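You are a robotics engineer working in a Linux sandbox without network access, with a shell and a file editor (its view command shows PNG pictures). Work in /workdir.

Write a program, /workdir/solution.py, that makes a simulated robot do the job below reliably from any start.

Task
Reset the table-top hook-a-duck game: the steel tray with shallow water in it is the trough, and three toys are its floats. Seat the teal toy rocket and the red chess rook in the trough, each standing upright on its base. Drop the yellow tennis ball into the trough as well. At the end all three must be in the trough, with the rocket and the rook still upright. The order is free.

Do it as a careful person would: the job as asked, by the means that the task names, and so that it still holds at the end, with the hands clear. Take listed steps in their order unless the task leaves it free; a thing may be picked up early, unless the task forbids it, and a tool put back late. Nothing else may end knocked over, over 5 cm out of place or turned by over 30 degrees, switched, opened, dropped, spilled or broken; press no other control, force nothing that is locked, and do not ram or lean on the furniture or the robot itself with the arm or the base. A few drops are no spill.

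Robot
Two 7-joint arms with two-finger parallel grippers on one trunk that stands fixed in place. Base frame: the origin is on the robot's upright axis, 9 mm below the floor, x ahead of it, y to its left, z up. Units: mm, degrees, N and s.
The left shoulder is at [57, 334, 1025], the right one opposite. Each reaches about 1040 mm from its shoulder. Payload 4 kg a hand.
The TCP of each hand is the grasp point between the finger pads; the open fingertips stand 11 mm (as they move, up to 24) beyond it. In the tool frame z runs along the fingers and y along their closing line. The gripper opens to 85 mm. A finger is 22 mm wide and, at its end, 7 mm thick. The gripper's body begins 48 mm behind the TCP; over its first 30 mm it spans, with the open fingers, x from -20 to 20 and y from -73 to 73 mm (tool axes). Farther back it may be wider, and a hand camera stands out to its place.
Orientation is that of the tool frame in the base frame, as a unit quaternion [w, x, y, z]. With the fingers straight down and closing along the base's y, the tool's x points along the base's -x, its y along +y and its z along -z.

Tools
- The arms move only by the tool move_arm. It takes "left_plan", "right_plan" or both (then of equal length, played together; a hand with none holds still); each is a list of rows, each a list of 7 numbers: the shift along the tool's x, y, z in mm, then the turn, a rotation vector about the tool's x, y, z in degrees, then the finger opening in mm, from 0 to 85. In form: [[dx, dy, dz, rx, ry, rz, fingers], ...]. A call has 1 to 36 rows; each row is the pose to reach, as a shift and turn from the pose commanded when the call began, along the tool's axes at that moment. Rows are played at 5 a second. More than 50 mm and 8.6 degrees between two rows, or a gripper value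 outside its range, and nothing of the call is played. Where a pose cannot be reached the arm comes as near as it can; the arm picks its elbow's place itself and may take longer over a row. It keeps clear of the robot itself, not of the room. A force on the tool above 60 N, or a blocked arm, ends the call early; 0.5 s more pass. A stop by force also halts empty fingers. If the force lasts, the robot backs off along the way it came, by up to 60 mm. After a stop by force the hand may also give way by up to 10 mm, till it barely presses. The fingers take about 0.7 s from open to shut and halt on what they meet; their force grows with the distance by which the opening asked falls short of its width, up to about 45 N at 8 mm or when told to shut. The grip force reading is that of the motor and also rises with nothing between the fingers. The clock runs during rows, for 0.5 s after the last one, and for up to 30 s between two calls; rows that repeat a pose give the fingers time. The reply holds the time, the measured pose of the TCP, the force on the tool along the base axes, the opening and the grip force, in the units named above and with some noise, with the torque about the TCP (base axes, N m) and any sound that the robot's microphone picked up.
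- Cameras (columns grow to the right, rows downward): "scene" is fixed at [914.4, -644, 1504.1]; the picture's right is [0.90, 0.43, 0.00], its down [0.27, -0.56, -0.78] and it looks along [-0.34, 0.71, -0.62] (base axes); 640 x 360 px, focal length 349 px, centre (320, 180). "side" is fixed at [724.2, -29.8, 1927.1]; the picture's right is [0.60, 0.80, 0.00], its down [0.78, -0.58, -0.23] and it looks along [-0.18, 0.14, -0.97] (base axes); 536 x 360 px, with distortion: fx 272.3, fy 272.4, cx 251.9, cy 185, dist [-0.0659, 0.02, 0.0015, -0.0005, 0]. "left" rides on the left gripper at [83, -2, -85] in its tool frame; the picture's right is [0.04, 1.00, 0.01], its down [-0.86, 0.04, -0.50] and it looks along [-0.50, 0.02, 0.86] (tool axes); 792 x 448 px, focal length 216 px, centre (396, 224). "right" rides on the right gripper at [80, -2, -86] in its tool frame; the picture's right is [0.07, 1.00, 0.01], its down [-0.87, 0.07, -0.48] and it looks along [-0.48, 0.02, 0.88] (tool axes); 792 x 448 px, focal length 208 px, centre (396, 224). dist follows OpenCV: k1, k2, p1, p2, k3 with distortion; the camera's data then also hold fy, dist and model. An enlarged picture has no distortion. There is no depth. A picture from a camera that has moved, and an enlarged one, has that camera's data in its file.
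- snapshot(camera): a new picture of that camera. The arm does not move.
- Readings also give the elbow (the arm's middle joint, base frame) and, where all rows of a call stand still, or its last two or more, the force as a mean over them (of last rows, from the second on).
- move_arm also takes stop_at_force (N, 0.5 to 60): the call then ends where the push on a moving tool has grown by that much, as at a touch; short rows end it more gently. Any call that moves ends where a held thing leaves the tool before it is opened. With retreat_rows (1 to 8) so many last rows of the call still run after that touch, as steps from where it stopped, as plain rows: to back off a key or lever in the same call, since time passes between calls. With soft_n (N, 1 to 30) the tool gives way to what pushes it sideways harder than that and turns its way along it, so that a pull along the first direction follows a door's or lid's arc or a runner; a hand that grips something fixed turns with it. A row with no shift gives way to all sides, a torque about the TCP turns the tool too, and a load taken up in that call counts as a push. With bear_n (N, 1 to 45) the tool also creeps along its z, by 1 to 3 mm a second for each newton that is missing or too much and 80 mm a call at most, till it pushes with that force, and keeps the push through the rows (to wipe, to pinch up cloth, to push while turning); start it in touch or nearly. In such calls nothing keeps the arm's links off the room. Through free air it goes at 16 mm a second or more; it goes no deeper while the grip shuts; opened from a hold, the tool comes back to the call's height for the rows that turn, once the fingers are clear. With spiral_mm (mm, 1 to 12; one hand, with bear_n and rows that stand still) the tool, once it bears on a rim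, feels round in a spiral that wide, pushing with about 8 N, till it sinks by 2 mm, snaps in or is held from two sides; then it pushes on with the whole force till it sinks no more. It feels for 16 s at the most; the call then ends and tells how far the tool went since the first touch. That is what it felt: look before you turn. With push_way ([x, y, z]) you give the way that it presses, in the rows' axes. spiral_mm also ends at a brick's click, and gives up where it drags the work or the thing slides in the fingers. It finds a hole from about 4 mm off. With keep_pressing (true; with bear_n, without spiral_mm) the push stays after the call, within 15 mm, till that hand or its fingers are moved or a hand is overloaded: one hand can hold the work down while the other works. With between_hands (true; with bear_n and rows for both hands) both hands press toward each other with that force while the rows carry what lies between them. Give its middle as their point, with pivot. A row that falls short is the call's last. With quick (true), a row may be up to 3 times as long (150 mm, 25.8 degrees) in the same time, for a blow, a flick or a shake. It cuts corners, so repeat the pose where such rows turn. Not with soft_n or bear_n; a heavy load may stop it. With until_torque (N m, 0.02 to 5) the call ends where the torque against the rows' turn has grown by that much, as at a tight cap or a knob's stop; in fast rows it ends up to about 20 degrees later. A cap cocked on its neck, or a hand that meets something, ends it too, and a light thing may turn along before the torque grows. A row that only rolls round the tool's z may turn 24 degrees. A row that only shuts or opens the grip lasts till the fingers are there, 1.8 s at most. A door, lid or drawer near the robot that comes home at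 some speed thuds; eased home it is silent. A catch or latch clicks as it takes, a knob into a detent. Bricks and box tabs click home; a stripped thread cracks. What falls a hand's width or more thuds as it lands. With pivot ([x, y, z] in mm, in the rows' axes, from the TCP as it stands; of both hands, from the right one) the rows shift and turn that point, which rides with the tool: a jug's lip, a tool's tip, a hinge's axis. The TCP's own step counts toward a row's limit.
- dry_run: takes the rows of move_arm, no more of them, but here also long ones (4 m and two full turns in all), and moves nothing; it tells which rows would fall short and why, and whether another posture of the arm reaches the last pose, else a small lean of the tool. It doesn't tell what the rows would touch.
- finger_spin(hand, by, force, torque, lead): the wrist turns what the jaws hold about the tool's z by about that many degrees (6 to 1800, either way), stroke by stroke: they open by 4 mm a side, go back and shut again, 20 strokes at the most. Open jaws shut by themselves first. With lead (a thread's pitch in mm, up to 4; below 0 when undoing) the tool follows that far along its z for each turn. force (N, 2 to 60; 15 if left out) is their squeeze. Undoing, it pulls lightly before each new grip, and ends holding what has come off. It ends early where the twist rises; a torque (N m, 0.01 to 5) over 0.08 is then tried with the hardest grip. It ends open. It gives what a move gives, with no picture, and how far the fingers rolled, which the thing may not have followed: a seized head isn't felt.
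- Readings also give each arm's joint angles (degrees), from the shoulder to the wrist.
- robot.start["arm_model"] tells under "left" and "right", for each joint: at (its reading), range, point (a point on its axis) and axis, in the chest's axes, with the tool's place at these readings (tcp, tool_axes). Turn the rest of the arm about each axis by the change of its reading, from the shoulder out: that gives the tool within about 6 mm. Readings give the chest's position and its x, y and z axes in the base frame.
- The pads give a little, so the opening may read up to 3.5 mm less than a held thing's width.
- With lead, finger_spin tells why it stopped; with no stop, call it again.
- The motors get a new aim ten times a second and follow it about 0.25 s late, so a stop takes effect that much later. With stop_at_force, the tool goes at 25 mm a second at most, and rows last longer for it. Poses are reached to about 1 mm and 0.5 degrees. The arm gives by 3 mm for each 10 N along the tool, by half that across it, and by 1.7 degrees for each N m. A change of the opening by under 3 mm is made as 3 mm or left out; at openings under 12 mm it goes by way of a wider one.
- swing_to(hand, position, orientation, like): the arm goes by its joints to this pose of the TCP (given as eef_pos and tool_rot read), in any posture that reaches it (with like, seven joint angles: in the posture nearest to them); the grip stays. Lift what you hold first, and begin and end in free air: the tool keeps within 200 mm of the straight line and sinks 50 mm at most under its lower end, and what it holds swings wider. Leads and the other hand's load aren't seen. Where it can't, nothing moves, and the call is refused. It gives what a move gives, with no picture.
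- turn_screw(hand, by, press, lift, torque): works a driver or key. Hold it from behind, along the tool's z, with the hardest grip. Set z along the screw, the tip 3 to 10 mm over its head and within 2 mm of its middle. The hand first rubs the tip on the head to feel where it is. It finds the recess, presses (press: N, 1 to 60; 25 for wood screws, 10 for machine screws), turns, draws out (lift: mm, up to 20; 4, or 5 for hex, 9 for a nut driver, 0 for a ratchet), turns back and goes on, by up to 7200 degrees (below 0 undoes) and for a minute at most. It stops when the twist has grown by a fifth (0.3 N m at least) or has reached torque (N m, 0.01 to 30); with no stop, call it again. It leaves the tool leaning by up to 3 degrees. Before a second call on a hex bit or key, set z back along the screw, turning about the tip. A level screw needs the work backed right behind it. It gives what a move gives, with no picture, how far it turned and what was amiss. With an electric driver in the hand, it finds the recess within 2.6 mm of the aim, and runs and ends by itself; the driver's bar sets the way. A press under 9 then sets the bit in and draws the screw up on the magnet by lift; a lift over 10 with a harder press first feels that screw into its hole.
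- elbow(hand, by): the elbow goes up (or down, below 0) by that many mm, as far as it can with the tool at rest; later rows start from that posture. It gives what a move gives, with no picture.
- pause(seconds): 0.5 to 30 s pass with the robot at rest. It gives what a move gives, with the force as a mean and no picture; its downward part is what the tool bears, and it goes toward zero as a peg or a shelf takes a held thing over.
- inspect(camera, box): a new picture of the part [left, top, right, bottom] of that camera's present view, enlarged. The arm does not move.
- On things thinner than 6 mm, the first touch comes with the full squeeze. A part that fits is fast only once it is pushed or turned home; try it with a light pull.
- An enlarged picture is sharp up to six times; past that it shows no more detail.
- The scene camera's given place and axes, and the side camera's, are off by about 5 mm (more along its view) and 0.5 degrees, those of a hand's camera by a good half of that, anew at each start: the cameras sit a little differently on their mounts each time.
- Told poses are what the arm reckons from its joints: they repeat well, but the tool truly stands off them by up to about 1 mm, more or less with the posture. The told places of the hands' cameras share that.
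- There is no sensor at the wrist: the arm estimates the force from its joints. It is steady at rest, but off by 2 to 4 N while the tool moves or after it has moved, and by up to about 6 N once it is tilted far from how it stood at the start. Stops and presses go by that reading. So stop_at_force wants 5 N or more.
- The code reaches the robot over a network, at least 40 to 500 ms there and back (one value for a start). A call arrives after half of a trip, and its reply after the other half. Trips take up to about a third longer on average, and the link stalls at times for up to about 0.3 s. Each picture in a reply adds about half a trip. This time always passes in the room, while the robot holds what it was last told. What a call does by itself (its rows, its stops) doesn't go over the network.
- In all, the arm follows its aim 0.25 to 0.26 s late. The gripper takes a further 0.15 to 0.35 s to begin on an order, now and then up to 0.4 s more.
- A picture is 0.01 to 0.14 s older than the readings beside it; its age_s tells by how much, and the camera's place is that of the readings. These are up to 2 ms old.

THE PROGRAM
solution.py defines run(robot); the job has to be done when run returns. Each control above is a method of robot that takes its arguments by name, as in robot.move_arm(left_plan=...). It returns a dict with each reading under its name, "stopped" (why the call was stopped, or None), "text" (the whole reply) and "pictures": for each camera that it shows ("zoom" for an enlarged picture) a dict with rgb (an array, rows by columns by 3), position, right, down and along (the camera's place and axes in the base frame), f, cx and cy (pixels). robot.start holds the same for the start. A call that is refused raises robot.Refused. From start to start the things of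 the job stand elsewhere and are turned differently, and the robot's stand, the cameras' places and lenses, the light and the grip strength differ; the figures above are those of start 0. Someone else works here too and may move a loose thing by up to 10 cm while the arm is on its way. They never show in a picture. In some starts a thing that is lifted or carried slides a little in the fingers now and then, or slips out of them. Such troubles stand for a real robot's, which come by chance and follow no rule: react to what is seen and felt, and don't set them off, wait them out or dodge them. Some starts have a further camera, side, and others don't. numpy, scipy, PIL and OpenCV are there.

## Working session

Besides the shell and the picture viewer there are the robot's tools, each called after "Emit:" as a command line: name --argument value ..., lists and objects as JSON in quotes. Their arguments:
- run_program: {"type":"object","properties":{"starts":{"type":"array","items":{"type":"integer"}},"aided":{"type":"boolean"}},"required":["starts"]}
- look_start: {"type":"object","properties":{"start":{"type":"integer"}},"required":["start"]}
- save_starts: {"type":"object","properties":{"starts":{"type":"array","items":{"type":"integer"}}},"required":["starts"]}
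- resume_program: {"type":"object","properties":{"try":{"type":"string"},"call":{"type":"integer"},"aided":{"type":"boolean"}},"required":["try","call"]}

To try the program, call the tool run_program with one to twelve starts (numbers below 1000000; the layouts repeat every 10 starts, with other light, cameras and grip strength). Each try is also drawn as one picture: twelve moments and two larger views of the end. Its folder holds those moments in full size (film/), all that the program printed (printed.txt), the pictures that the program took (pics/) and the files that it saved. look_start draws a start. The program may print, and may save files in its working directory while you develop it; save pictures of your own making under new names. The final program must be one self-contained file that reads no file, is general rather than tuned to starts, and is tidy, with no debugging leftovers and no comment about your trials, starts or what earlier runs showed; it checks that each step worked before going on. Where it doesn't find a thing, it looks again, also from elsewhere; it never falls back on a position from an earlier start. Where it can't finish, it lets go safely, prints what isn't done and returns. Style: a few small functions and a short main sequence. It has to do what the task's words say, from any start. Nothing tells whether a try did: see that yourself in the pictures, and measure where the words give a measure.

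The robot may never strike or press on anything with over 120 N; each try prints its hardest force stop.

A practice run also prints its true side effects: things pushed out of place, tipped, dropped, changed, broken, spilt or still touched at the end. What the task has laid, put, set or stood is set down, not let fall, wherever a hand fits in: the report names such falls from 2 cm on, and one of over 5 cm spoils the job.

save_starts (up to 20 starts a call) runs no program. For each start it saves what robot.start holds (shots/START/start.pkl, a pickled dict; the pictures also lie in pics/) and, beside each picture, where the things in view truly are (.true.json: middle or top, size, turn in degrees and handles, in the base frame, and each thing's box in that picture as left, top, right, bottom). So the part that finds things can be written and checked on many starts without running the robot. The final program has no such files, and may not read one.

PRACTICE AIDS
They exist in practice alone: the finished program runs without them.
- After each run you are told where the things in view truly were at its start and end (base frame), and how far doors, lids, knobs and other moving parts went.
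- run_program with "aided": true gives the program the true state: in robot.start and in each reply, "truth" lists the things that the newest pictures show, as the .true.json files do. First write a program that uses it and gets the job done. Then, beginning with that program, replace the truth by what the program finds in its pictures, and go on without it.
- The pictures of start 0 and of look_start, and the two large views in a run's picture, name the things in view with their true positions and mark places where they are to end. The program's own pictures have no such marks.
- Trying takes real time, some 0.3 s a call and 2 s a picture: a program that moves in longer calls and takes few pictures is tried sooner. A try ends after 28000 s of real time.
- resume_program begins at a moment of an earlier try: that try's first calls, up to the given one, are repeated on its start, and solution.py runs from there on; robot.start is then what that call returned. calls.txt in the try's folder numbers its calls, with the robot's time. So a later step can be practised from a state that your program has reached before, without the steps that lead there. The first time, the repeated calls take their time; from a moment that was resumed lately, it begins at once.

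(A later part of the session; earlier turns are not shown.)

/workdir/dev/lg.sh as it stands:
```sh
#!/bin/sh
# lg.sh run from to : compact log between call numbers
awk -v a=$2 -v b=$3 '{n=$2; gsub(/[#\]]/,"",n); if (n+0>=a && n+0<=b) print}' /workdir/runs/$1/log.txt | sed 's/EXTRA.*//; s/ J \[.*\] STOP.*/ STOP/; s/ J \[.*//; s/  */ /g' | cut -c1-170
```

Emit:
run_program --starts '[130,132,133,134,136,137,139,122]' --aided true

```text
start 130: the program ran to its end; ended at 377 s after 236 calls; force stops 0; side effects: none; picture: runs/019_start130/film.png
truly, at the start (base frame, mm): toy rocket middle [857.0, 151.0, 789.0], turned 121.0 degrees; wash tank top [707.0, 9.0, 745.0], turned -97.0 degrees; chess rook middle [656.0, -111.0, 770.0], turned -53.0 degrees; tennis ball middle [897.0, -168.0, 779.0], turned 71.0 degrees; steel wash tank middle [707.0, 9.0, 777.0], turned -7.0 degrees; biscuit box middle [671.0, -316.0, 818.0], turned 71.0 degrees; packing list middle [682.0, -297.0, 742.0], its own corners [[546.0, -185.0, 742.0], [532.0, -389.0, 743.0], [819.0, -409.0, 743.0], [833.0, -205.0, 742.0]], 100% lying open; spray primer can middle [773.0, 276.0, 827.0], turned -142.0 degrees
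truly, at the end (base frame, mm): toy rocket middle [746.0, 25.0, 793.0], turned -176.0 degrees; wash tank top [707.0, 9.0, 745.0], turned -97.0 degrees; chess rook middle [733.0, -23.0, 774.0], turned -123.0 degrees; tennis ball middle [677.0, 13.0, 779.0], turned 73.0 degrees; steel wash tank middle [707.0, 9.0, 777.0], turned -7.0 degrees
truly, parts that move: filament printer power switch turns from -7 (shut) to 7 (open) degrees: -7 at the start, -7 to -7 on the way, -7 at the end; filament printer print key slides from 0 (shut) to 2 (open) mm: -0 at the start, -0 to -0 on the way, -0 at the end; photo printer power key slides from 0 (shut) to 2 (open) mm: -0 at the start, -0 to -0 on the way, -0 at the end; photo printer print key slides from 0 (shut) to 2 (open) mm: -0 at the start, -0 to -0 on the way, -0 at the end; photo printer output flap turns from 0 (shut) to 90 (open) degrees: 0 at the start, 0 to 0 on the way, 0 at the end; filament printer head slides from 0 (shut) to 146 (open) mm: 0 at the start, 0 to 0 on the way, 0 at the end
SIMULATED TIP rocket table 221
Putting the rocket down: the rocket slipped out
Done: all three toys are in the trough.

start 132: the program ran to its end; ended at 562 s after 309 calls; force stops 0; side effects: none; picture: runs/019_start132/film.png
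truly, at the start (base frame, mm): toy rocket middle [547.0, 415.0, 777.0], turned -163.0 degrees; wash tank top [733.0, 229.0, 733.0], turned 102.0 degrees; chess rook middle [567.0, 118.0, 758.0], turned 175.0 degrees; tennis ball middle [913.0, 31.0, 766.0], turned 138.0 degrees; steel wash tank middle [733.0, 229.0, 765.0], turned -168.0 degrees; craft vinyl roll middle [752.0, 439.0, 886.0], turned 16.0 degrees; sugar box middle [743.0, -74.0, 806.0], turned 26.0 degrees; sweet bag middle [530.0, 582.0, 695.0], turned -56.0 degrees; packing list middle [709.0, -139.0, 730.0], its own corners [[559.0, -50.0, 730.0], [575.0, -250.0, 730.0], [858.0, -228.0, 731.0], [842.0, -27.0, 730.0]], 100% lying open
truly, at the end (base frame, mm): toy rocket middle [768.0, 215.0, 782.0], turned -113.0 degrees; wash tank top [734.0, 229.0, 733.0], turned 102.0 degrees; chess rook middle [757.0, 261.0, 763.0], turned -134.0 degrees; tennis ball middle [709.0, 226.0, 766.0], turned 129.0 degrees; steel wash tank middle [734.0, 229.0, 765.0], turned -168.0 degrees
truly, parts that move: photo printer print key slides from 0 (shut) to 2 (open) mm: -0 at the start, -0 to -0 on the way, -0 at the end; filament printer power switch turns from -7 (shut) to 7 (open) degrees: -7 at the start, -7 to -7 on the way, -7 at the end; filament printer head slides from 0 (shut) to 144 (open) mm: 0 at the start, 0 to 0 on the way, 0 at the end; filament printer print key slides from 0 (shut) to 2 (open) mm: -0 at the start, -0 to -0 on the way, -0 at the end; photo printer power key slides from 0 (shut) to 2 (open) mm: -0 at the start, -0 to -0 on the way, -0 at the end; photo printer output flap turns from 0 (shut) to 90 (open) degrees: 0 at the start, 0 to 0 on the way, 0 at the end
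SIMULATED TIP rocket table 396
Putting the rocket down: the rocket slipped out
Putting the rocket down: the rocket slipped out
Done: all three toys are in the trough.

start 133: the program ran to its end; ended at 480 s after 237 calls; force stops 0; side effects: none; picture: runs/019_start133/film.png
truly, at the start (base frame, mm): toy rocket middle [532.0, 96.0, 783.0], turned 120.0 degrees; wash tank top [615.0, 282.0, 739.0], turned 116.0 degrees; chess rook middle [676.0, -36.0, 764.0], turned -45.0 degrees; tennis ball middle [859.0, -90.0, 770.0], turned -9.0 degrees; steel wash tank middle [615.0, 282.0, 771.0], turned -154.0 degrees; craft vinyl roll middle [585.0, -198.0, 890.0], turned 92.0 degrees; craft vinyl roll middle [701.0, -210.0, 890.0], turned 170.0 degrees; sweet bag middle [531.0, 521.0, 700.0], turned -85.0 degrees; garden leaflet middle [758.0, 490.0, 686.0], its own corners [[667.0, 419.0, 686.0], [801.0, 382.0, 687.0], [850.0, 561.0, 686.0], [715.0, 598.0, 686.0]], 100% lying open; packing list middle [642.0, -239.0, 736.0], its own corners [[504.0, -141.0, 736.0], [503.0, -336.0, 736.0], [779.0, -337.0, 736.0], [780.0, -142.0, 736.0]], 100% lying open
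truly, at the end (base frame, mm): toy rocket middle [592.0, 250.0, 787.0], turned 142.0 degrees; wash tank top [615.0, 281.0, 739.0], turned 116.0 degrees; chess rook middle [581.0, 296.0, 768.0], turned 166.0 degrees; tennis ball middle [640.0, 293.0, 771.0], turned -23.0 degrees; steel wash tank middle [615.0, 281.0, 771.0], turned -154.0 degrees
truly, parts that move: filament printer power switch turns from -7 (shut) to 7 (open) degrees: -7 at the start, -7 to -7 on the way, -7 at the end; filament printer print key slides from 0 (shut) to 2 (open) mm: -0 at the start, -0 to -0 on the way, -0 at the end; photo printer output flap turns from 0 (shut) to 90 (open) degrees: 0 at the start, 0 to 0 on the way, 0 at the end; photo printer power key slides from 0 (shut) to 2 (open) mm: -0 at the start, -0 to -0 on the way, -0 at the end; photo printer print key slides from 0 (shut) to 2 (open) mm: -0 at the start, -0 to -0 on the way, -0 at the end
SIMULATED TIP rocket table 200
Putting the rocket down: the rocket slipped out
Done: all three toys are in the trough.

start 134: the program ran to its end; ended at 475 s after 293 calls; force stops 0; side effects: none; picture: runs/019_start134/film.png
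truly, at the start (base frame, mm): toy rocket middle [769.0, 274.0, 791.0], turned -82.0 degrees; wash tank top [626.0, 178.0, 746.0], turned -10.0 degrees; chess rook middle [702.0, -64.0, 771.0], turned -179.0 degrees; tennis ball middle [917.0, -153.0, 782.0], turned -89.0 degrees; steel wash tank middle [626.0, 178.0, 778.0], turned 80.0 degrees; biscuit box middle [730.0, -289.0, 819.0], turned -108.0 degrees
truly, at the end (base frame, mm): toy rocket middle [596.0, 146.0, 795.0], turned -146.0 degrees; wash tank top [626.0, 178.0, 746.0], turned -10.0 degrees; chess rook middle [652.0, 129.0, 776.0], turned -128.0 degrees; tennis ball middle [638.0, 208.0, 782.0], turned -38.0 degrees; steel wash tank middle [626.0, 178.0, 778.0], turned 80.0 degrees
truly, parts that move: filament printer power switch turns from -7 (shut) to 7 (open) degrees: -7 at the start, -7 to -7 on the way, -7 at the end; filament printer print key slides from 0 (shut) to 2 (open) mm: -0 at the start, -0 to -0 on the way, -0 at the end; photo printer power key slides from 0 (shut) to 2 (open) mm: -0 at the start, -0 to -0 on the way, -0 at the end; photo printer print key slides from 0 (shut) to 2 (open) mm: -0 at the start, -0 to -0 on the way, -0 at the end; photo printer output flap turns from 0 (shut) to 90 (open) degrees: 0 at the start, 0 to 0 on the way, 0 at the end
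Putting the rook down: the rook didn't come to rest where it should
SIMULATED TIP rocket table 412
Putting the rocket down: the rocket slipped out
Done: all three toys are in the trough.

start 136: the program ran to its end; ended at 590 s after 315 calls; force stops 0; side effects: toy rocket tipped; toy rocket was let fall 4 cm into its place; picture: runs/019_start136/film.png
truly, at the start (base frame, mm): toy rocket middle [754.0, 390.0, 766.0], turned 21.0 degrees; wash tank top [756.0, 225.0, 722.0], turned 16.0 degrees; chess rook middle [742.0, -107.0, 747.0], turned 155.0 degrees; tennis ball middle [886.0, -107.0, 758.0], turned 97.0 degrees; steel wash tank middle [756.0, 225.0, 754.0], turned 106.0 degrees; craft vinyl roll middle [625.0, -59.0, 872.0], turned 166.0 degrees; lid middle [725.0, 26.0, 861.0], turned 28.0 degrees; smoothie bottle middle [725.0, 26.0, 792.0], turned 28.0 degrees; packing list middle [675.0, -270.0, 720.0], its own corners [[516.0, -168.0, 720.0], [526.0, -386.0, 720.0], [834.0, -371.0, 720.0], [824.0, -153.0, 719.0]], 100% lying open; sweet bag middle [481.0, 557.0, 684.0], turned -91.0 degrees
truly, at the end (base frame, mm): toy rocket middle [739.0, 248.0, 741.0], turned -45.0 degrees; wash tank top [756.0, 225.0, 722.0], turned 16.0 degrees; chess rook middle [776.0, 270.0, 751.0], turned 138.0 degrees; tennis ball middle [886.0, -107.0, 758.0], turned 97.0 degrees; steel wash tank middle [756.0, 225.0, 754.0], turned 106.0 degrees
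truly, parts that move: filament printer print key slides from 0 (shut) to 2 (open) mm: -0 at the start, -0 to -0 on the way, -0 at the end; filament printer power switch turns from -7 (shut) to 7 (open) degrees: -7 at the start, -7 to -7 on the way, -7 at the end; photo printer print key slides from 0 (shut) to 2 (open) mm: -0 at the start, -0 to -0 on the way, -0 at the end; photo printer output flap turns from 0 (shut) to 90 (open) degrees: 0 at the start, 0 to 0 on the way, 0 at the end; photo printer power key slides from 0 (shut) to 2 (open) mm: -0 at the start, -0 to -0 on the way, -0 at the end
SIMULATED TIP rocket trough 124
Putting the rocket down: the rocket slipped out
Putting off the rocket: there is no safe way to move it
Putting off the rocket: there is no safe way to move it
Putting off the rocket: there is no safe way to move it
Putting off the ball: there is no safe way to move it
Putting off the ball: there is no safe way to move it
Putting off the ball: there is no safe way to move it
Not done: rocket, ball

start 137: the program ran to its end; ended at 452 s after 254 calls; force stops 0; side effects: none; picture: runs/019_start137/film.png
truly, at the start (base frame, mm): toy rocket middle [857.0, 342.0, 852.0], turned 125.0 degrees; wash tank top [798.0, 172.0, 804.0], turned 114.0 degrees; chess rook middle [806.0, -36.0, 831.0], turned -132.0 degrees; tennis ball middle [904.0, -166.0, 840.0], turned 105.0 degrees; steel wash tank middle [798.0, 172.0, 839.0], turned -156.0 degrees; resin bottle middle [614.0, -39.0, 847.0], turned 178.0 degrees
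truly, at the end (base frame, mm): toy rocket middle [822.0, 210.0, 857.0], turned -152.0 degrees; wash tank top [798.0, 172.0, 804.0], turned 114.0 degrees; chess rook middle [846.0, 159.0, 836.0], turned -141.0 degrees; tennis ball middle [771.0, 156.0, 841.0], turned 150.0 degrees; steel wash tank middle [798.0, 172.0, 839.0], turned -156.0 degrees; headset cord middle [664.0, -594.0, 857.0]
truly, parts that move: filament printer power switch turns from -7 (shut) to 7 (open) degrees: -7 at the start, -7 to -7 on the way, -7 at the end; filament printer print key slides from 0 (shut) to 2 (open) mm: -0 at the start, -0 to -0 on the way, -0 at the end; photo printer power key slides from 0 (shut) to 2 (open) mm: -0 at the start, -0 to -0 on the way, -0 at the end; photo printer print key slides from 0 (shut) to 2 (open) mm: -0 at the start, -0 to -0 on the way, -0 at the end; photo printer output flap turns from 0 (shut) to 90 (open) degrees: 0 at the start, 0 to 0 on the way, 0 at the end
SIMULATED TIP rocket table 317
Putting the rocket down: the rocket slipped out
Done: all three toys are in the trough.

start 139: the program ran to its end; ended at 468 s after 274 calls; force stops 0; side effects: none; picture: runs/019_start139/film.png
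truly, at the start (base frame, mm): toy rocket middle [616.0, 215.0, 699.0], turned -5.0 degrees; wash tank top [635.0, 70.0, 660.0], turned -86.0 degrees; chess rook middle [665.0, -34.0, 682.0], turned 82.0 degrees; tennis ball middle [912.0, -64.0, 692.0], turned -56.0 degrees; steel wash tank middle [635.0, 70.0, 689.0], turned 4.0 degrees; sweet bag middle [579.0, 557.0, 626.0], turned -75.0 degrees
truly, at the end (base frame, mm): toy rocket middle [601.0, 45.0, 703.0], turned 138.0 degrees; wash tank top [635.0, 70.0, 660.0], turned -86.0 degrees; chess rook middle [606.0, 93.0, 686.0], turned 159.0 degrees; tennis ball middle [660.0, 74.0, 692.0], turned -55.0 degrees; steel wash tank middle [635.0, 70.0, 689.0], turned 4.0 degrees
truly, parts that move: computer tower power key slides from 0 (shut) to 2 (open) mm: -0 at the start, -0 to -0 on the way, -0 at the end; filament printer power switch turns from -7 (shut) to 7 (open) degrees: -7 at the start, -7 to -7 on the way, -7 at the end; filament printer print key slides from 0 (shut) to 2 (open) mm: -0 at the start, -0 to -0 on the way, -0 at the end; photo printer power key slides from 0 (shut) to 2 (open) mm: -0 at the start, -0 to -0 on the way, -0 at the end; filament printer gantry slides from -112 (shut) to 18 (open) mm: -0.4 at the start, -0.4 to -0.4 on the way, -0.4 at the end; photo printer print key slides from 0 (shut) to 2 (open) mm: -0 at the start, -0 to -0 on the way, -0 at the end
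SIMULATED TIP rocket table 429
Putting the rocket down: the rocket slipped out
Done: all three toys are in the trough.

start 122: the program ran to its end; ended at 981 s after 567 calls; force stops 0; side effects: toy rocket tipped; toy rocket on the floor; picture: runs/019_start122/film.png
truly, at the start (base frame, mm): toy rocket middle [547.0, 415.0, 777.0], turned -163.0 degrees; wash tank top [733.0, 229.0, 733.0], turned 102.0 degrees; chess rook middle [567.0, 118.0, 758.0], turned 175.0 degrees; tennis ball middle [913.0, 31.0, 766.0], turned 138.0 degrees; steel wash tank middle [733.0, 229.0, 765.0], turned -168.0 degrees; craft vinyl roll middle [752.0, 439.0, 886.0], turned 16.0 degrees; sweet bag middle [530.0, 582.0, 695.0], turned -56.0 degrees; garden leaflet middle [765.0, 619.0, 680.0], its own corners [[677.0, 538.0, 680.0], [819.0, 512.0, 681.0], [853.0, 700.0, 680.0], [712.0, 726.0, 680.0]], 100% lying open
truly, at the end (base frame, mm): toy rocket middle [396.0, -35.0, 11.0], turned 6.0 degrees; wash tank top [733.0, 229.0, 733.0], turned 102.0 degrees; chess rook middle [767.0, 210.0, 763.0], turned -121.0 degrees; tennis ball middle [708.0, 224.0, 766.0], turned 130.0 degrees; steel wash tank middle [733.0, 229.0, 765.0], turned -168.0 degrees
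truly, parts that move: filament printer power switch turns from -7 (shut) to 7 (open) degrees: -7 at the start, -7 to -7 on the way, -7 at the end; filament printer print key slides from 0 (shut) to 2 (open) mm: -0 at the start, -0 to -0 on the way, -0 at the end; photo printer power key slides from 0 (shut) to 2 (open) mm: -0 at the start, -0 to -0 on the way, -0 at the end; photo printer print key slides from 0 (shut) to 2 (open) mm: -0 at the start, -0 to -0 on the way, -0 at the end; filament printer head slides from 0 (shut) to 144 (open) mm: 0 at the start, 0 to 0 on the way, 0 at the end
Picking the rook up: the rook isn't between the fingers
SIMULATED TIP rocket table 402
Putting the rocket down: the rocket slipped out
Putting the rocket down: the rocket didn't come to rest where it should
Putting the rocket down: the rocket didn't come to rest where it should
Putting the rocket down: the rocket didn't come to rest where it should
Putting the rocket down: the rocket didn't come to rest where it should
Putting the rocket down: the left hand didn't arrive (stopped in row 18 (left hand): the held thing left the tool; the commanded pose is now the measured one)
Not done: rocket
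```

```bash
cd /workdir/dev; ./lg.sh 019_start122 105 440 | grep 'plan \|in_hand\|STOP\| put \|recheck.*rocket' | sed 's/ F \[/ [/' | cut -c1-165; echo; ./lg.sh 019_start134 55 100 | grep 'plan \|in_hand\|STOP\| put \|recheck' | cut -c1-165
```

```text
[184 #109] recheck 8.1 rocket[546.4 413.2 781.5] lean 0 head 0 d54 h83 m0.86 TRUE [([547.0, 415.0, 777.0], 0)]
[184 #109] plan rocket left cost 0.17 pitch 15 yaw -97.5 goal [763.3 258.5 774.2] lean 0
[188 #114] recheck 3.8 rocket[546.5 412.6 784.7] lean 0 head 0 d53 h82 m0.86 TRUE [([547.0, 415.0, 777.0], 0)]
[289 #177] plan rocket left cost 2.27 pitch 70 yaw -67.5 goal [ 640. -210. 774.5] lean 0
[324 #182] recheck 1.7 rocket[599.4 17.6 745.4] lean 97 head 17 d54 h92 m0.94 TRUE [([603.0, 18.0, 745.0], 98)]
[340 #189] put 0.74 [ 621.3 -214.4 783. ] [ 16.1 -68.1 13.5]
[345 #198] in_hand same rocket[ 640.4 -210.1 870.3] lean 0 head -79 d54 h92 m0.94 TRUE [([643.0, -209.0, 874.0], 1)]
[345 #198] put 0.74 [ 621.3 -214.4 783. ] [ 16.1 -68.1 13.5]
[354 #201] mv left [620.8, -215.2, 781.6] w 28.7 [-4.5, 0.2, -0.9] STOP
[363 #216] recheck 3.1 rocket[ 639. -208.2 773.8] lean 0 head 0 d52 h90 m0.91 TRUE [([640.0, -208.0, 778.0], 0)]
[363 #216] plan rocket left cost 0.28 pitch 30 yaw -97.5 goal [763.5 258.2 777.3] lean 0
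[381 #222] recheck 2.1 rocket[ 639. -208.5 774.9] lean 0 head 0 d52 h92 m0.92 TRUE [([640.0, -208.0, 778.0], 0)]
[397 #229] put 0.26 [759.2 252.7 793.3] [ 23.7 -18.5 52.5]
[403 #237] in_hand same rocket[762.2 257.7 873.3] lean 0 head -147 d52 h92 m0.92 TRUE [([762.0, 260.0, 868.0], 0)]
[403 #237] put 0.24 [759.1 252.9 793.3] [ 23.7 -18.5 52.5]
[413 #240] mv left [759.3, 252.6, 801.8] w 28.4 [-3.9, 0.7, 1.6] STOP
[416 #241] put 0.24 [759.1 252.9 793.3] [ 23.7 -18.5 52.5]
[419 #249] in_hand same rocket[763.5 258.2 873.2] lean 0 head 40 d52 h92 m0.92 TRUE [([764.0, 259.0, 868.0], 0)]
[419 #249] put 0.25 [759.1 252.8 793.3] [ 23.7 -18.5 52.5]
[428 #252] mv left [760.2, 253.2, 801.9] w 28.4 [-0.5, -0.1, 1.2] STOP
[432 #253] put 1.86 [ 633.1 -209.4 790.3] [ -2.6 -30. -4.5]
[439 #261] in_hand CHANGED [-4. -0. 6.1] 0.0 rocket[ 638.3 -209.8 862.9] lean 0 head -34 d52 h92 m0.88 TRUE [([639.0, -209.0, 865.0], 0)]
[439 #261] put 1.86 [ 633.5 -209.4 797.6] [ -2.6 -30. -4.5]
[447 #264] mv left [634.1, -210.5, 798.5] w 28.4 [-1.5, 0.4, 1.5] STOP
[457 #278] recheck 3.0 rocket[ 640.2 -208.7 775.5] lean 0 head 0 d51 h92 m0.90 TRUE [([641.0, -209.0, 778.0], 0)]
[457 #278] plan rocket left cost 0.25 pitch 30 yaw -97.5 goal [763.6 258.1 778.7] lean 0
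[463 #283] recheck 0.5 rocket[ 640.4 -208.8 775.7] lean 0 head 0 d51 h93 m0.91 TRUE [([641.0, -209.0, 778.0], 0)]
[478 #290] put 0.20 [759.7 253. 793.4] [ 23.9 -18.2 52.6]
[484 #298] in_hand same rocket[764.5 258.4 871.8] lean 0 head 54 d51 h93 m0.91 TRUE [([765.0, 259.0, 866.0], 0)]
[484 #298] put 0.18 [759.6 253.2 793.4] [ 23.9 -18.2 52.6]
[494 #301] mv left [759.4, 253.5, 802.4] w 28.1 [-2.1, -0.4, 1.7] STOP
[498 #302] put 0.18 [759.6 253.2 793.4] [ 23.9 -18.2 52.6]
[500 #310] in_hand same rocket[763.2 257.6 873. ] lean 0 head 178 d51 h93 m0.91 TRUE [([763.0, 259.0, 866.0], 1)]
[500 #310] put 0.17 [759.6 253.4 793.4] [ 23.9 -18.2 52.6]
[508 #313] mv left [759.4, 253.5, 802.7] w 28.4 [-3.0, -0.6, 2.0] STOP
[512 #314] put 1.86 [ 633.7 -209.5 790.4] [ -2.2 -30. -4.4]
[518 #322] in_hand CHANGED [-4.5 0. 7.3] 0.0 rocket[ 639.2 -209.9 862. ] lean 0 head 18 d51 h93 m0.86 TRUE [([640.0, -209.0, 864.0], 0)]
[518 #322] put 1.86 [ 633.9 -209.3 799. ] [ -3.8 -29.8 -7.4]
[526 #325] mv left [635.5, -208.8, 798.7] w 28.1 [-3.2, 0.0, 2.4] STOP
[536 #339] recheck 1.3 rocket[ 640.8 -209.4 776.3] lean 0 head 0 d50 h94 m0.90 TRUE [([642.0, -209.0, 778.0], 0)]
[536 #339] plan rocket left cost 0.20 pitch 30 yaw -97.5 goal [763.6 258.1 779.5] lean 0
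[542 #344] recheck 0.8 rocket[ 640.7 -209.3 775.8] lean 0 head 0 d51 h93 m0.90 TRUE [([642.0, -209.0, 778.0], 0)]
[557 #351] put 0.21 [759.4 252.4 793.5] [ 24. -18.2 52.4]
[557 #352] mv left [705.0, 105.6, 1024.2] w 21.6 [-2.0, -2.8, 0.0] STOP

[138 #59] put 0.08 [644.7 136. 799.3] [-12.7 -15.1 -40.5]
[141 #64] recheck 0.2 trough[624.5 176.1 811.6] yaw 79.8 [161.1 129.7] m0.39 TRUE [([626.0, 178.0, 778.0], 0)]
[141 #68] in_hand same rook[646.8 134.6 869. ] lean 0 head -63 d34 h57 m0.93 TRUE [([646.0, 135.0, 864.0], 1)]
[141 #68] put 0.08 [644.9 136.1 799.3] [-12.7 -15.1 -40.5]
[150 #71] mv left [645.6, 135.5, 810.1] w 28.5 F [0.9, -0.7, 1.4] STOP
[154 #72] put 0.08 [644.9 136.1 799.3] [-12.7 -15.1 -40.5]
[156 #77] recheck 0.5 trough[624.9 176.1 811.6] yaw 79.8 [161.1 129.7] m0.39 TRUE [([626.0, 178.0, 778.0], 0)]
[156 #81] in_hand CHANGED [-5.3 -0. 11.5] 0.0 rook[646.4 135.4 856. ] lean 0 head -52 d34 h57 m0.91 TRUE [([647.0, 135.0, 859.0], 1)]
[156 #81] put 0.06 [649.1 130.2 811.9] [ -6.4 -18.6 -19.5]
[166 #84] mv left [649.6, 129.5, 810.1] w 28.5 F [1.1, 0.2, 2.0] STOP
[175 #91] recheck 0.1 trough[624.9 176.1 811.6] yaw 79.8 [161.1 129.7] m0.40 TRUE [([626.0, 178.0, 778.0], 0)]
[175 #95] recheck 2.6 rook[649.9 127.8 774.3] lean 0 head 0 d34 h57 m0.96 TRUE [([652.0, 129.0, 775.0], 0)]
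[175 #95] plan rocket left cost 0.01 pitch 10 yaw -135.0 goal [595.7 145.3 791.8] lean 0
[181 #99] recheck 2.2 rocket[767.7 272.2 788.1] lean 0 head 0 d56 h94 m0.90 TRUE [([769.0, 274.0, 791.0], 0)]
```

```bash
cd /workdir/dev && wc -l a_see.py b_plan.py c_act.py && cat c_act.py
```

```text
  514 a_see.py
  358 b_plan.py
  468 c_act.py
 1340 total


# ---------------------------------------------------------------- moving and looking

SURVEY_HEIGHT = 1210.0
# x, y, yaw and tilt of the left hand; the right one mirrors them. The last is where a hand waits.
SURVEY = [(620, 520, -45, 40), (560, 380, 20, 18), (690, 350, -15, 24), (660, 190, -40, 35), (590, 30, -25, 22),
          (420, -90, 10, 45), (510, 140, 20, 22), (500, 270, -65, 42), (440, 540, -45, 35)]
SURVEY_SHIFTS = [(0, 0, 0, 0), (-25, -60, 15, -6)]  # each round looks from other places than the one before
EASY_POSTURE = [-35, 15, 0, 70, -20, 90, 70]
TRIES = 14     # for each toy
SQUEEZE = 8.0  # a full grip that doesn't snap shut behind a toy that slips


class Setback(Exception):
    """A step didn't work."""


class NoWay(Setback):
    """As things stand, a toy can't be moved safely."""


def survey_pose(hand, stop=SURVEY[-1]):
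    x, y, yaw, tilt = stop
    return pose_at([x, y * SIDES[hand], SURVEY_HEIGHT], pointing(yaw * SIDES[hand], tilt))


def timed(path, step):
    """The path as one pose a row, at most this many mm apart, starting and ending gently."""
    places, turns = path[:, :3, 3], Rotation.from_matrix(path[:, :3, :3])
    rows = np.maximum(np.linalg.norm(np.diff(places, axis=0), axis=1) / step,
                      np.degrees((turns[:-1].inv() * turns[1:]).magnitude()) / 7)
    marks = np.r_[0, np.cumsum(rows + 1e-6)]
    count = int(marks[-1]) + 3
    pace = np.minimum(np.minimum(np.arange(1, count + 1), np.arange(count, 0, -1)), 3)
    at = np.minimum(np.cumsum(pace) / pace.sum() * marks[-1], marks[-1])
    return pose_at(np.transpose([np.interp(at, marks, c) for c in places.T]), Slerp(marks, turns)(at).as_matrix())


class Body:
    """The robot, with its latest readings and its cameras' mounting errors."""

    def __init__(self, robot):
        self.robot, self.state, self.mounts = robot, dict(robot.start), {}
        self.cameras = {name: View(name, picture) for name, picture in robot.start["pictures"].items()}
        self.first = {hand: self.pose(hand) for hand in SIDES}
        self.openings, self.survey_shifts = dict.fromkeys(SIDES, 85.0), itertools.cycle(SURVEY_SHIFTS)

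    def call(self, tool, **arguments):
        try:
            return getattr(self.robot, tool)(**arguments)
        except self.robot.Refused as refusal:
            raise Setback(f"{tool} was refused: {refusal}") from refusal

    def pose(self, hand):
        w, x, y, z = self.state[hand + "_tool_rot"]
        return pose_at(self.state[hand + "_eef_pos"], Rotation.from_quat([x, y, z, w]).as_matrix())

    def corners(self, hand, goal):
        """The present pose and the goal, as corners of a path."""
        pose, joints = self.pose(hand), self.state[hand + "_joint angles"]
        return (np.r_[pose[:3, 3], lean_and_spin(hand, pose, joints[6])], np.r_[goal[:3, 3], lean_and_spin(hand, goal)])

    def is_at(self, hand, goal, within=5):
        pose = self.pose(hand)
        return np.linalg.norm(pose[:3, 3] - goal[:3, 3]) < within and angle(pose[:3, :3].T, goal[:3, :3].T).max() < 3

    def is_wound(self, hand):
        """Whether the shoulder has turned away from the plain elbow-up posture."""
        _, lift, twist, *_ = self.state[hand + "_joint angles"]
        return lift < 0 or abs(twist) > 50

    def width(self, hand):
        return min(self.state[hand + "_width"], 85.0)

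    def follow(self, hand, path, step=40, **stops):
        """Move through the poses. Returns why the move was stopped, or None."""
        poses = timed(np.array([self.pose(hand), *path]), step)
        for part in np.array_split(poses, -(-len(poses) // 36)):
            steps = np.linalg.inv(self.pose(hand)) @ part
            rows = np.c_[steps[:, :3, 3], Rotation.from_matrix(steps[:, :3, :3]).as_rotvec(degrees=True)]
            plan = {hand + "_plan": np.insert(rows, 6, self.openings[hand], 1).tolist()}
            self.state.update(self.call("move_arm", **plan, **stops))
            if self.state["stopped"]:
                break
        return self.state["stopped"]

    def fingers(self, hand, opening):
        opening = min(float(opening), 85.0)
        if opening != self.openings[hand]:
            self.openings[hand] = opening
            self.state.update(self.call("move_arm", **{hand + "_plan": [[0, 0, 0, 0, 0, 0, opening]] * 3}))

    def camera_now(self, name):
        view = copy.copy(self.cameras[name])
        if name in SIDES:
            moved = self.pose(name) @ np.linalg.inv(self.first[name])
            view.place, view.axes = moved[:3, :3] @ view.place + moved[:3, 3], view.axes @ moved[:3, :3].T
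        return view

    def enlarge(self, name, box):
        view = View(name, self.call("inspect", camera=name, box=[int(b) for b in box])["pictures"]["zoom"])
        view.correct(self.mounts.get(name, np.zeros(6)))
        return view

    def look_ahead(self, hand):
        """All that a hand's camera sees past the fingertips."""
        camera = self.camera_now(hand)
        bottom = camera.project((self.pose(hand) @ [11, 0, 11, 1])[:3])[1] - 8
        half = bottom * camera.size[0] / camera.size[1] / 2
        return self.enlarge(hand, [camera.size[0] / 2 - half, 0, camera.size[0] / 2 + half, bottom])

    def look_with(self, name, point, radius):
        camera = self.camera_now(name)
        pixels = camera.project(point + BALL.parts[0] * [radius, radius, 2 * radius])
        return self.enlarge(name, np.clip([pixels.min(0) - 12, pixels.max(0) + 12], 0, camera.size).ravel())

    def look_at(self, point, radius):
        """Enlarged pictures of a place from every camera that faces it."""
        return [self.look_with(name, point, radius) for name in self.cameras if self.camera_now(name).sees(point)]

    def blockers(self, world, kind=None):
        """Spheres over the arms, and over the toys of all other kinds."""
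        poses = {hand: self.pose(hand) for hand in SIDES}
        hands = [placed(poses[hand], hand_spheres(self.width(hand))) for hand in SIDES]
        return np.concatenate([world.other_toys(kind), *hands, *(arm_posture(*item)[1] for item in poses.items())])


def travel(body, world, hand, goal, held=None):
    """Take the hand to a pose along a clear path."""
    spheres = np.r_[hand_spheres(body.width(hand)), held.spheres() + [0, 0, 0, 4] if held else NO_SPHERES]
    for padded in world.by_margin():
        path, cost = route(padded, hand, *body.corners(hand, goal), spheres, held and held.kind)
        if cost < BLOCKED:
            break
    else:
        raise Setback(f"no clear path for the {hand} hand")
    stopped = body.follow(hand, path, 30 if held else 40)
    if stopped or not body.is_at(hand, goal, 12):
        raise Setback(f"the {hand} hand didn't arrive ({stopped or 'out of reach'})")


def clear_view(body, world, hand, opening, *poses):
    """Take the fingers out of the camera's way if they have room here and at these poses; else to this opening."""
    wide_open = placed(np.array([body.pose(hand), *poses]), hand_spheres(85))
    body.fingers(hand, 85 if world.crowding(wide_open, None).max() < 1.2 else opening)


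def park(body, world, hand):
    """Bring an empty hand to where it waits, and unwind the arm there if need be."""
    goal = survey_pose(hand)
    if world is None:
        body.follow(hand, path_through(hand, body.corners(hand, goal)))
    elif not body.is_at(hand, goal, 15):
        travel(body, world, hand, goal)
    body.fingers(hand, 85)
    if body.is_wound(hand) or not body.is_at(hand, goal, 15):
        x, y, z, w = Rotation.from_matrix(goal[:3, :3]).as_quat()
        body.state.update(body.call("swing_to", hand=hand, position=goal[:3, 3].tolist(), orientation=[w, x, y, z],
                                    like=EASY_POSTURE))


def rise(body, hand, height):
    """Go straight up to this height, giving way toward the shoulder only where the reach ends."""
    pose = body.pose(hand)
    if pose[2, 3] < height - 3:
        path = path_through(hand, body.corners(hand, raised(pose, 1.1 * (height - pose[2, 3]))), 11)
        body.follow(hand, path[:-1], 18)


# ---------------------------------------------------------------- getting to know the table

def settled(toy):
    """A toy that seems to lean a little on a level surface stands upright."""
    if toy.lean > 12 and toy.kind is not BALL:
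        return toy
    return replace(toy, axes=turn("z", np.degrees(np.arctan2(toy.axes[1, 0], toy.axes[0, 0]))))


def survey_views(body, world, shift):
    for hand in SIDES:
        park(body, world, hand)
    views = [v for v in body.look_at(np.array([750.0, 30.0, 750.0]), 400) if v.camera not in SIDES]
    for hand in SIDES:
        for stop in [np.add(stop, shift) for stop in SURVEY[:-1]] + SURVEY[-1:]:
            body.follow(hand, path_through(hand, body.corners(hand, survey_pose(hand, stop))))
            views.append(body.look_ahead(hand))
    return views


def rough_table(views):
    """The table's height, from a toy that stands on it."""
    for kind in (BALL, ROOK):
        if toy := find_toy(views, kind, colour_lumps(views, kind, 600, 940)):
            return toy.bottom - 3
    raise Setback("no toy is in sight")


def understand(views, old):
    """The world that the pictures show. The old one, if any, lends its table height and sizes."""
    table = old.table if old else rough_table(views)
    trough = follow_trough(views, old.trough) if old else find_trough(views, table)
    if trough.match < GOOD_RIM:
        raise Setback("the trough isn't in sight")
    toys = {}
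    for kind in KINDS:
        places = colour_lumps(views, kind, table - (60 if old else 10), table + 120)
        if toy := find_toy(views, kind, places, old and old.last_seen.get(kind), trough):
            toys[kind] = settled(toy)
    if not old:
        table = np.median([table] + [toy.bottom for kind, toy in toys.items() if kind is not BALL])
    return World(table, height_map(views, table), trough, toys, old)


def survey(body, old=None):
    """Look the table over with both hands; if something is missing, look again from other places."""
    views, world = [], None
    for shift in itertools.islice(body.survey_shifts, 2):
        views += survey_views(body, old, shift)
        body.mounts = body.mounts or mounting_errors(views)
        try:
            world = understand(views, old)
            if len(world.toys) == len(KINDS):
                break
        except Setback as setback:
            print("Looking over the table:", setback)
    if world is None:
        raise Setback("the trough and the toys weren't found")
    return world


def recheck_trough(body, world):
    """Look at the trough again. Returns by how much its corners have moved."""
    old, views = world.trough, body.look_at(world.trough.rim, 190)
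    new = follow_trough(views, old, body.blockers(world))
    if new.match < GOOD_RIM / 2:
        raise Setback("the trough can't be made out")
    world.trough = new
    shift = np.linalg.norm(world.trough.outline()[0] - old.outline()[0], axis=-1).max()
    for kind, toy in world.toys.items():
        if shift > 4 and old.holds(toy):
            middle = world.trough.rim + turn("z", world.trough.yaw) @ old.local(toy.middle)
            world.toys[kind] = replace(toy, middle=middle)
    return shift


def recheck_toy(body, world, kind):
    """Look at a toy again, then farther round it if it isn't there. Returns by how much it has moved."""
    blockers, old = body.blockers(world, kind), world.toys.pop(kind)
    inside, views = world.trough.holds(old), body.look_at(old.middle, 80)
    outlines = Outlines(views, old, world.trough, blockers)
    toy = outlines.fit(old, tilt=True, resize=.2, tries=500)
    unclear = toy.match < (GOOD_MATCH if inside else .86)
    if unclear and not inside and outlines.filled(old):
        toy = old
    elif unclear or toy.offset(old) > 10:
        if inside and kind is not BALL:
            raise Setback(f"the {kind.name} can't be made out in the trough from here")
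        views += body.look_at(old.middle, 260)
        places = colour_lumps(views, kind, world.table - 10, world.table + 120, cells_near(old.middle, 150))
        toy = find_toy(views, kind, [old.middle, *places], old, world.trough, blockers)
    if toy is None:
        raise Setback(f"the {kind.name} isn't near where it was")
    world.toys[kind] = world.last_seen[kind] = settled(toy)
    return world.toys[kind].offset(old)


def in_hand(body, world, hand, held):
    """How the toy now sits in the tool frame. Between the pads it can only slide, and pivot about their line."""
    to_room = np.linalg.inv(body.pose(hand))

    def slid(x):
        x = np.r_[x, 0]
        return replace(held, middle=held.middle + [x[0], 0, x[1]], axes=turn("y", x[2]) @ held.axes).seen_from(to_room)

    toy = held.seen_from(to_room)
    outlines = Outlines(body.look_at(toy.middle, 75), toy, world.trough, body.blockers(world, toy.kind))
    for steps in ([4.0, 4.0], [4.0, 4.0, 12.0]):
        fitted = outlines.best(slid, np.array(steps))
        if fitted.match > GOOD_MATCH and outlines.overlaps(fitted).mean() > outlines.overlaps(toy).mean() + .04:
            toy = fitted
    return toy.seen_from(body.pose(hand))


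# ---------------------------------------------------------------- moving a toy

def approach(body, world, kind, mirror):
    """Bring a hand over the toy, following it if it has moved. Returns the plan that holds, and the toy."""
    for _ in range(4):
        plan = safest_move(world, world.toys[kind], mirror)
        if plan is None:
            raise NoWay("there is no safe way to move it")
        toy = replace(world.toys[kind], cramped=plan.goal.cramped)
        grasp = grasps(toy)[plan.grasp]
        park(body, world, "left" if plan.hand == "right" else "right")
        if body.is_wound(plan.hand):
            park(body, world, plan.hand)
        clear_view(body, world, plan.hand, toy.opening, raised(grasp, HOVER))
        try:
            travel(body, world, plan.hand, raised(grasp, HOVER))
        except Setback:
            world.failed_grasps.append((toy.grip, grasp))
            raise
        if recheck_toy(body, world, kind) < 8:
            return plan, replace(world.toys[kind], axes=toy.axes, cramped=toy.cramped)
    raise Setback(f"the {kind.name} keeps moving")


def shows_between_fingers(body, world, hand, toy):
    """Whether the hand's camera sees the toy's core where it should be, unless the trough is in the way."""
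    view = body.look_with(hand, toy.middle, 75)
    if world.trough.distance(np.linspace(view.place, toy.middle)).min() < 0:
        return True
    outlines = Outlines([view], toy, world.trough, body.blockers(world, toy.kind))
    return outlines.overlaps(replace(toy, radius=.7 * toy.radius), spill=0).sum() > (.65 if toy.lean < 30 else .35)


def pick_up(body, world, plan, toy):
    """Grip the toy under the hand and lift it. Returns the toy in the tool frame."""
    hand, grasp = plan.hand, grasps(toy)[plan.grasp]
    body.fingers(hand, toy.opening)
    body.follow(hand, [raised(grasp, HOVER - 10)], 5)
    body.follow(hand, [grasp], 5, stop_at_force=9)
    if not body.is_at(hand, grasp, 8 if toy.cramped or toy.lean > 30 else 13):
        raise Setback(f"the hand didn't get down round the {toy.kind.name}")
    if not shows_between_fingers(body, world, hand, toy):
        raise Setback(f"the {toy.kind.name} isn't between the fingers")
    held = toy.seen_from(body.pose(hand))
    body.fingers(hand, 0)
    if not .4 * toy.width < body.width(hand) < 2 * toy.radius + 8:
        raise Setback(f"the fingers missed the {toy.kind.name}")
    if body.width(hand) > 21:
        body.fingers(hand, body.width(hand) - SQUEEZE)
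    world.set_down.discard(toy.kind)
    rise(body, hand, max(grasp[2, 3], world.table + 40) + HOVER)
    return replace(held, middle=held.middle * [1, 0, 1])


def still_holds(body, hand):
    """Whether something is between the fingers. If it doesn't seem so, they shut to make sure."""
    if body.width(hand) < body.openings[hand] + 2.5:
        body.fingers(hand, 0)
    return body.width(hand) >= body.openings[hand] + 2.5


def check_grip(body, hand, held):
    if not still_holds(body, hand):
        raise Setback(f"the {held.kind.name} slipped out")


def lower(body, world, hand, pose, held):
    """Lower the held toy till it rests, or to the height from which the ball is to drop."""
    drop = held.seen_from(np.linalg.inv(pose)).bottom > world.table + FLOOR + 4
    stopped = body.follow(hand, [raised(pose, HOVER - 10), raised(pose, 12)], 5, stop_at_force=9)
    stopped = stopped or body.follow(hand, [raised(pose, 0 if drop else -14)], 2, stop_at_force=6)
    check_grip(body, hand, held)
    if body.pose(hand)[2, 3] > pose[2, 3] + 8 or not (stopped or drop):
        raise Setback(f"the {held.kind.name} didn't come to rest where it should")


def safest_put(world, plan, held, mirror, into_trough, near):
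    """The tool pose that sets the held toy down, with the widest margins that allow one."""
    for padded in world.by_margin():
        pose, cost = put_pose(padded, plan.hand, held, goals_now(padded, plan, held, mirror, into_trough), near)
        if cost < 2 * BLOCKED:
            return pose
    raise Setback(f"there is no room to set the {held.kind.name} down")


def bring(body, world, plan, held, mirror, into_trough):
    """Carry the toy over its goal, look again, and lower it."""
    hand = plan.hand
    for looks in range(5):
        check_grip(body, hand, held)
        here = body.pose(hand)
        pose = safest_put(world, plan, held, mirror, into_trough, here)
        hover = raised(pose, HOVER)
        near = np.linalg.norm(hover[:3, 3] - here[:3, 3]) < 20 and angle(hover[2, :3], here[2, :3]) < 8
        travel(body, world, hand, hover, held=held)
        check_grip(body, hand, held)
        if looks and near:
            lower(body, world, hand, pose, held)
            world.toys[held.kind] = held.seen_from(np.linalg.inv(body.pose(hand)))
            world.set_down.add(held.kind)
            return
        recheck_trough(body, world)
        held = in_hand(body, world, hand, held)
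    raise Setback(f"the {held.kind.name} won't line up over its place")


def let_go(body, world, hand, opening):
    body.fingers(hand, opening)
    rise(body, hand, world.table + 150)
    clear_view(body, world, hand, opening)


def put_down(body, world, plan, held, mirror):
    """Set the toy down as planned or, failing that twice, on the table; then let go and back off."""
    hand, kind = plan.hand, held.kind
    for attempt in range(4):
        try:
            bring(body, world, plan, held, mirror, attempt < 2 and world.trough.holds(plan.goal))
            break
        except Setback as setback:
            print(f"Putting the {kind.name} down:", setback)
            world.toys.pop(kind, None)
            if not still_holds(body, hand):
                break
            rise(body, hand, world.table + 140)
    else:
        pose = body.pose(hand)
        body.follow(hand, [raised(pose, world.table + 15 - pose[2, 3])], 4, stop_at_force=6)
    let_go(body, world, hand, body.width(hand) + RELEASE)


def move_toy(body, world, kind, mirror):
    """Pick the toy up, put it down, and see what has become of it and of those in the trough."""
    plan, toy = approach(body, world, kind, mirror)
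    try:
        held = pick_up(body, world, plan, toy)
    except Setback as setback:
        print(f"Picking the {kind.name} up:", setback)
        let_go(body, world, plan.hand, toy.opening)
        world.failed_grasps.append((toy.grip, grasps(toy)[plan.grasp]))
        if len(world.failed_grasps) % 3 == 0:
            del world.toys[kind]  # to be looked for anew
    else:
        put_down(body, world, plan, held, mirror)
    recheck_trough(body, world)
    for other in [k for k, t in world.toys.items() if k is kind or world.trough.holds(t)]:
        recheck_toy(body, world, other)


def reset_game(body, world):
    """Move toys till all three are seen in the trough, or nothing more can be done. Lost ones come first."""
    mirror, order, tries = choose_mirror(world), list(KINDS), dict.fromkeys(KINDS, TRIES)
    while waiting := [kind for kind in order if not world.is_done(kind) and tries[kind] > 0]:
        kind = min(waiting, key=lambda k: k in world.toys)
        tries[kind] -= 1
        try:
            if kind in world.toys:
                move_toy(body, world, kind, mirror)
            else:
                world = survey(body, world)
                tries[kind] -= 0 if kind in world.toys else 5
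        except NoWay as no_way:
            print(f"Putting off the {kind.name}:", no_way)
            order.sort(key=lambda k: (k is BALL, k is kind))
            tries[kind] -= 3
            if tries[kind] > 0:
                del world.toys[kind]
        except Setback as setback:
            print(f"Moving the {kind.name}:", setback)
    return world


def run(robot):
    body, world = Body(robot), None
    try:
        for hand in SIDES:
            rise(body, hand, SURVEY_HEIGHT - 40)
        world = reset_game(body, survey(body))
        for hand in SIDES:
            park(body, world, hand)
    except Setback as setback:
        print("Stopping:", setback)
    missing = [kind.name for kind in KINDS if not (world and world.is_done(kind))]
    print("Not done: " + ", ".join(missing) if missing else "Done: all three toys are in the trough.")
```

```bash
cd /workdir/dev && cat build.sh ed.py
```

```text
#!/bin/sh
cd /workdir/dev; cat a_see.py b_plan.py c_act.py > sol.py
if [ "$1" = final ]; then cp sol.py ../solution.py; else cat sol.py d_debug.py $1 > ../solution.py; fi
python3 -m py_compile ../solution.py; rm -rf ../__pycache__
class Ed:
    def __init__(s,p): s.p='/workdir/dev/'+p; s.s=open(s.p).read()
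    def __call__(s,a,b):
        assert s.s.count(a)==1,(s.s.count(a),a)
        s.s=s.s.replace(a,b); open(s.p,'w').write(s.s)
    def fn(s,name,new):
        i=s.s.index('def '+name+'('); j=s.s.find('\n\n\n',i); j=len(s.s)-1 if j<0 else j
        s.s=s.s[:i]+new.strip('\n')+s.s[j:]; open(s.p,'w').write(s.s)
```

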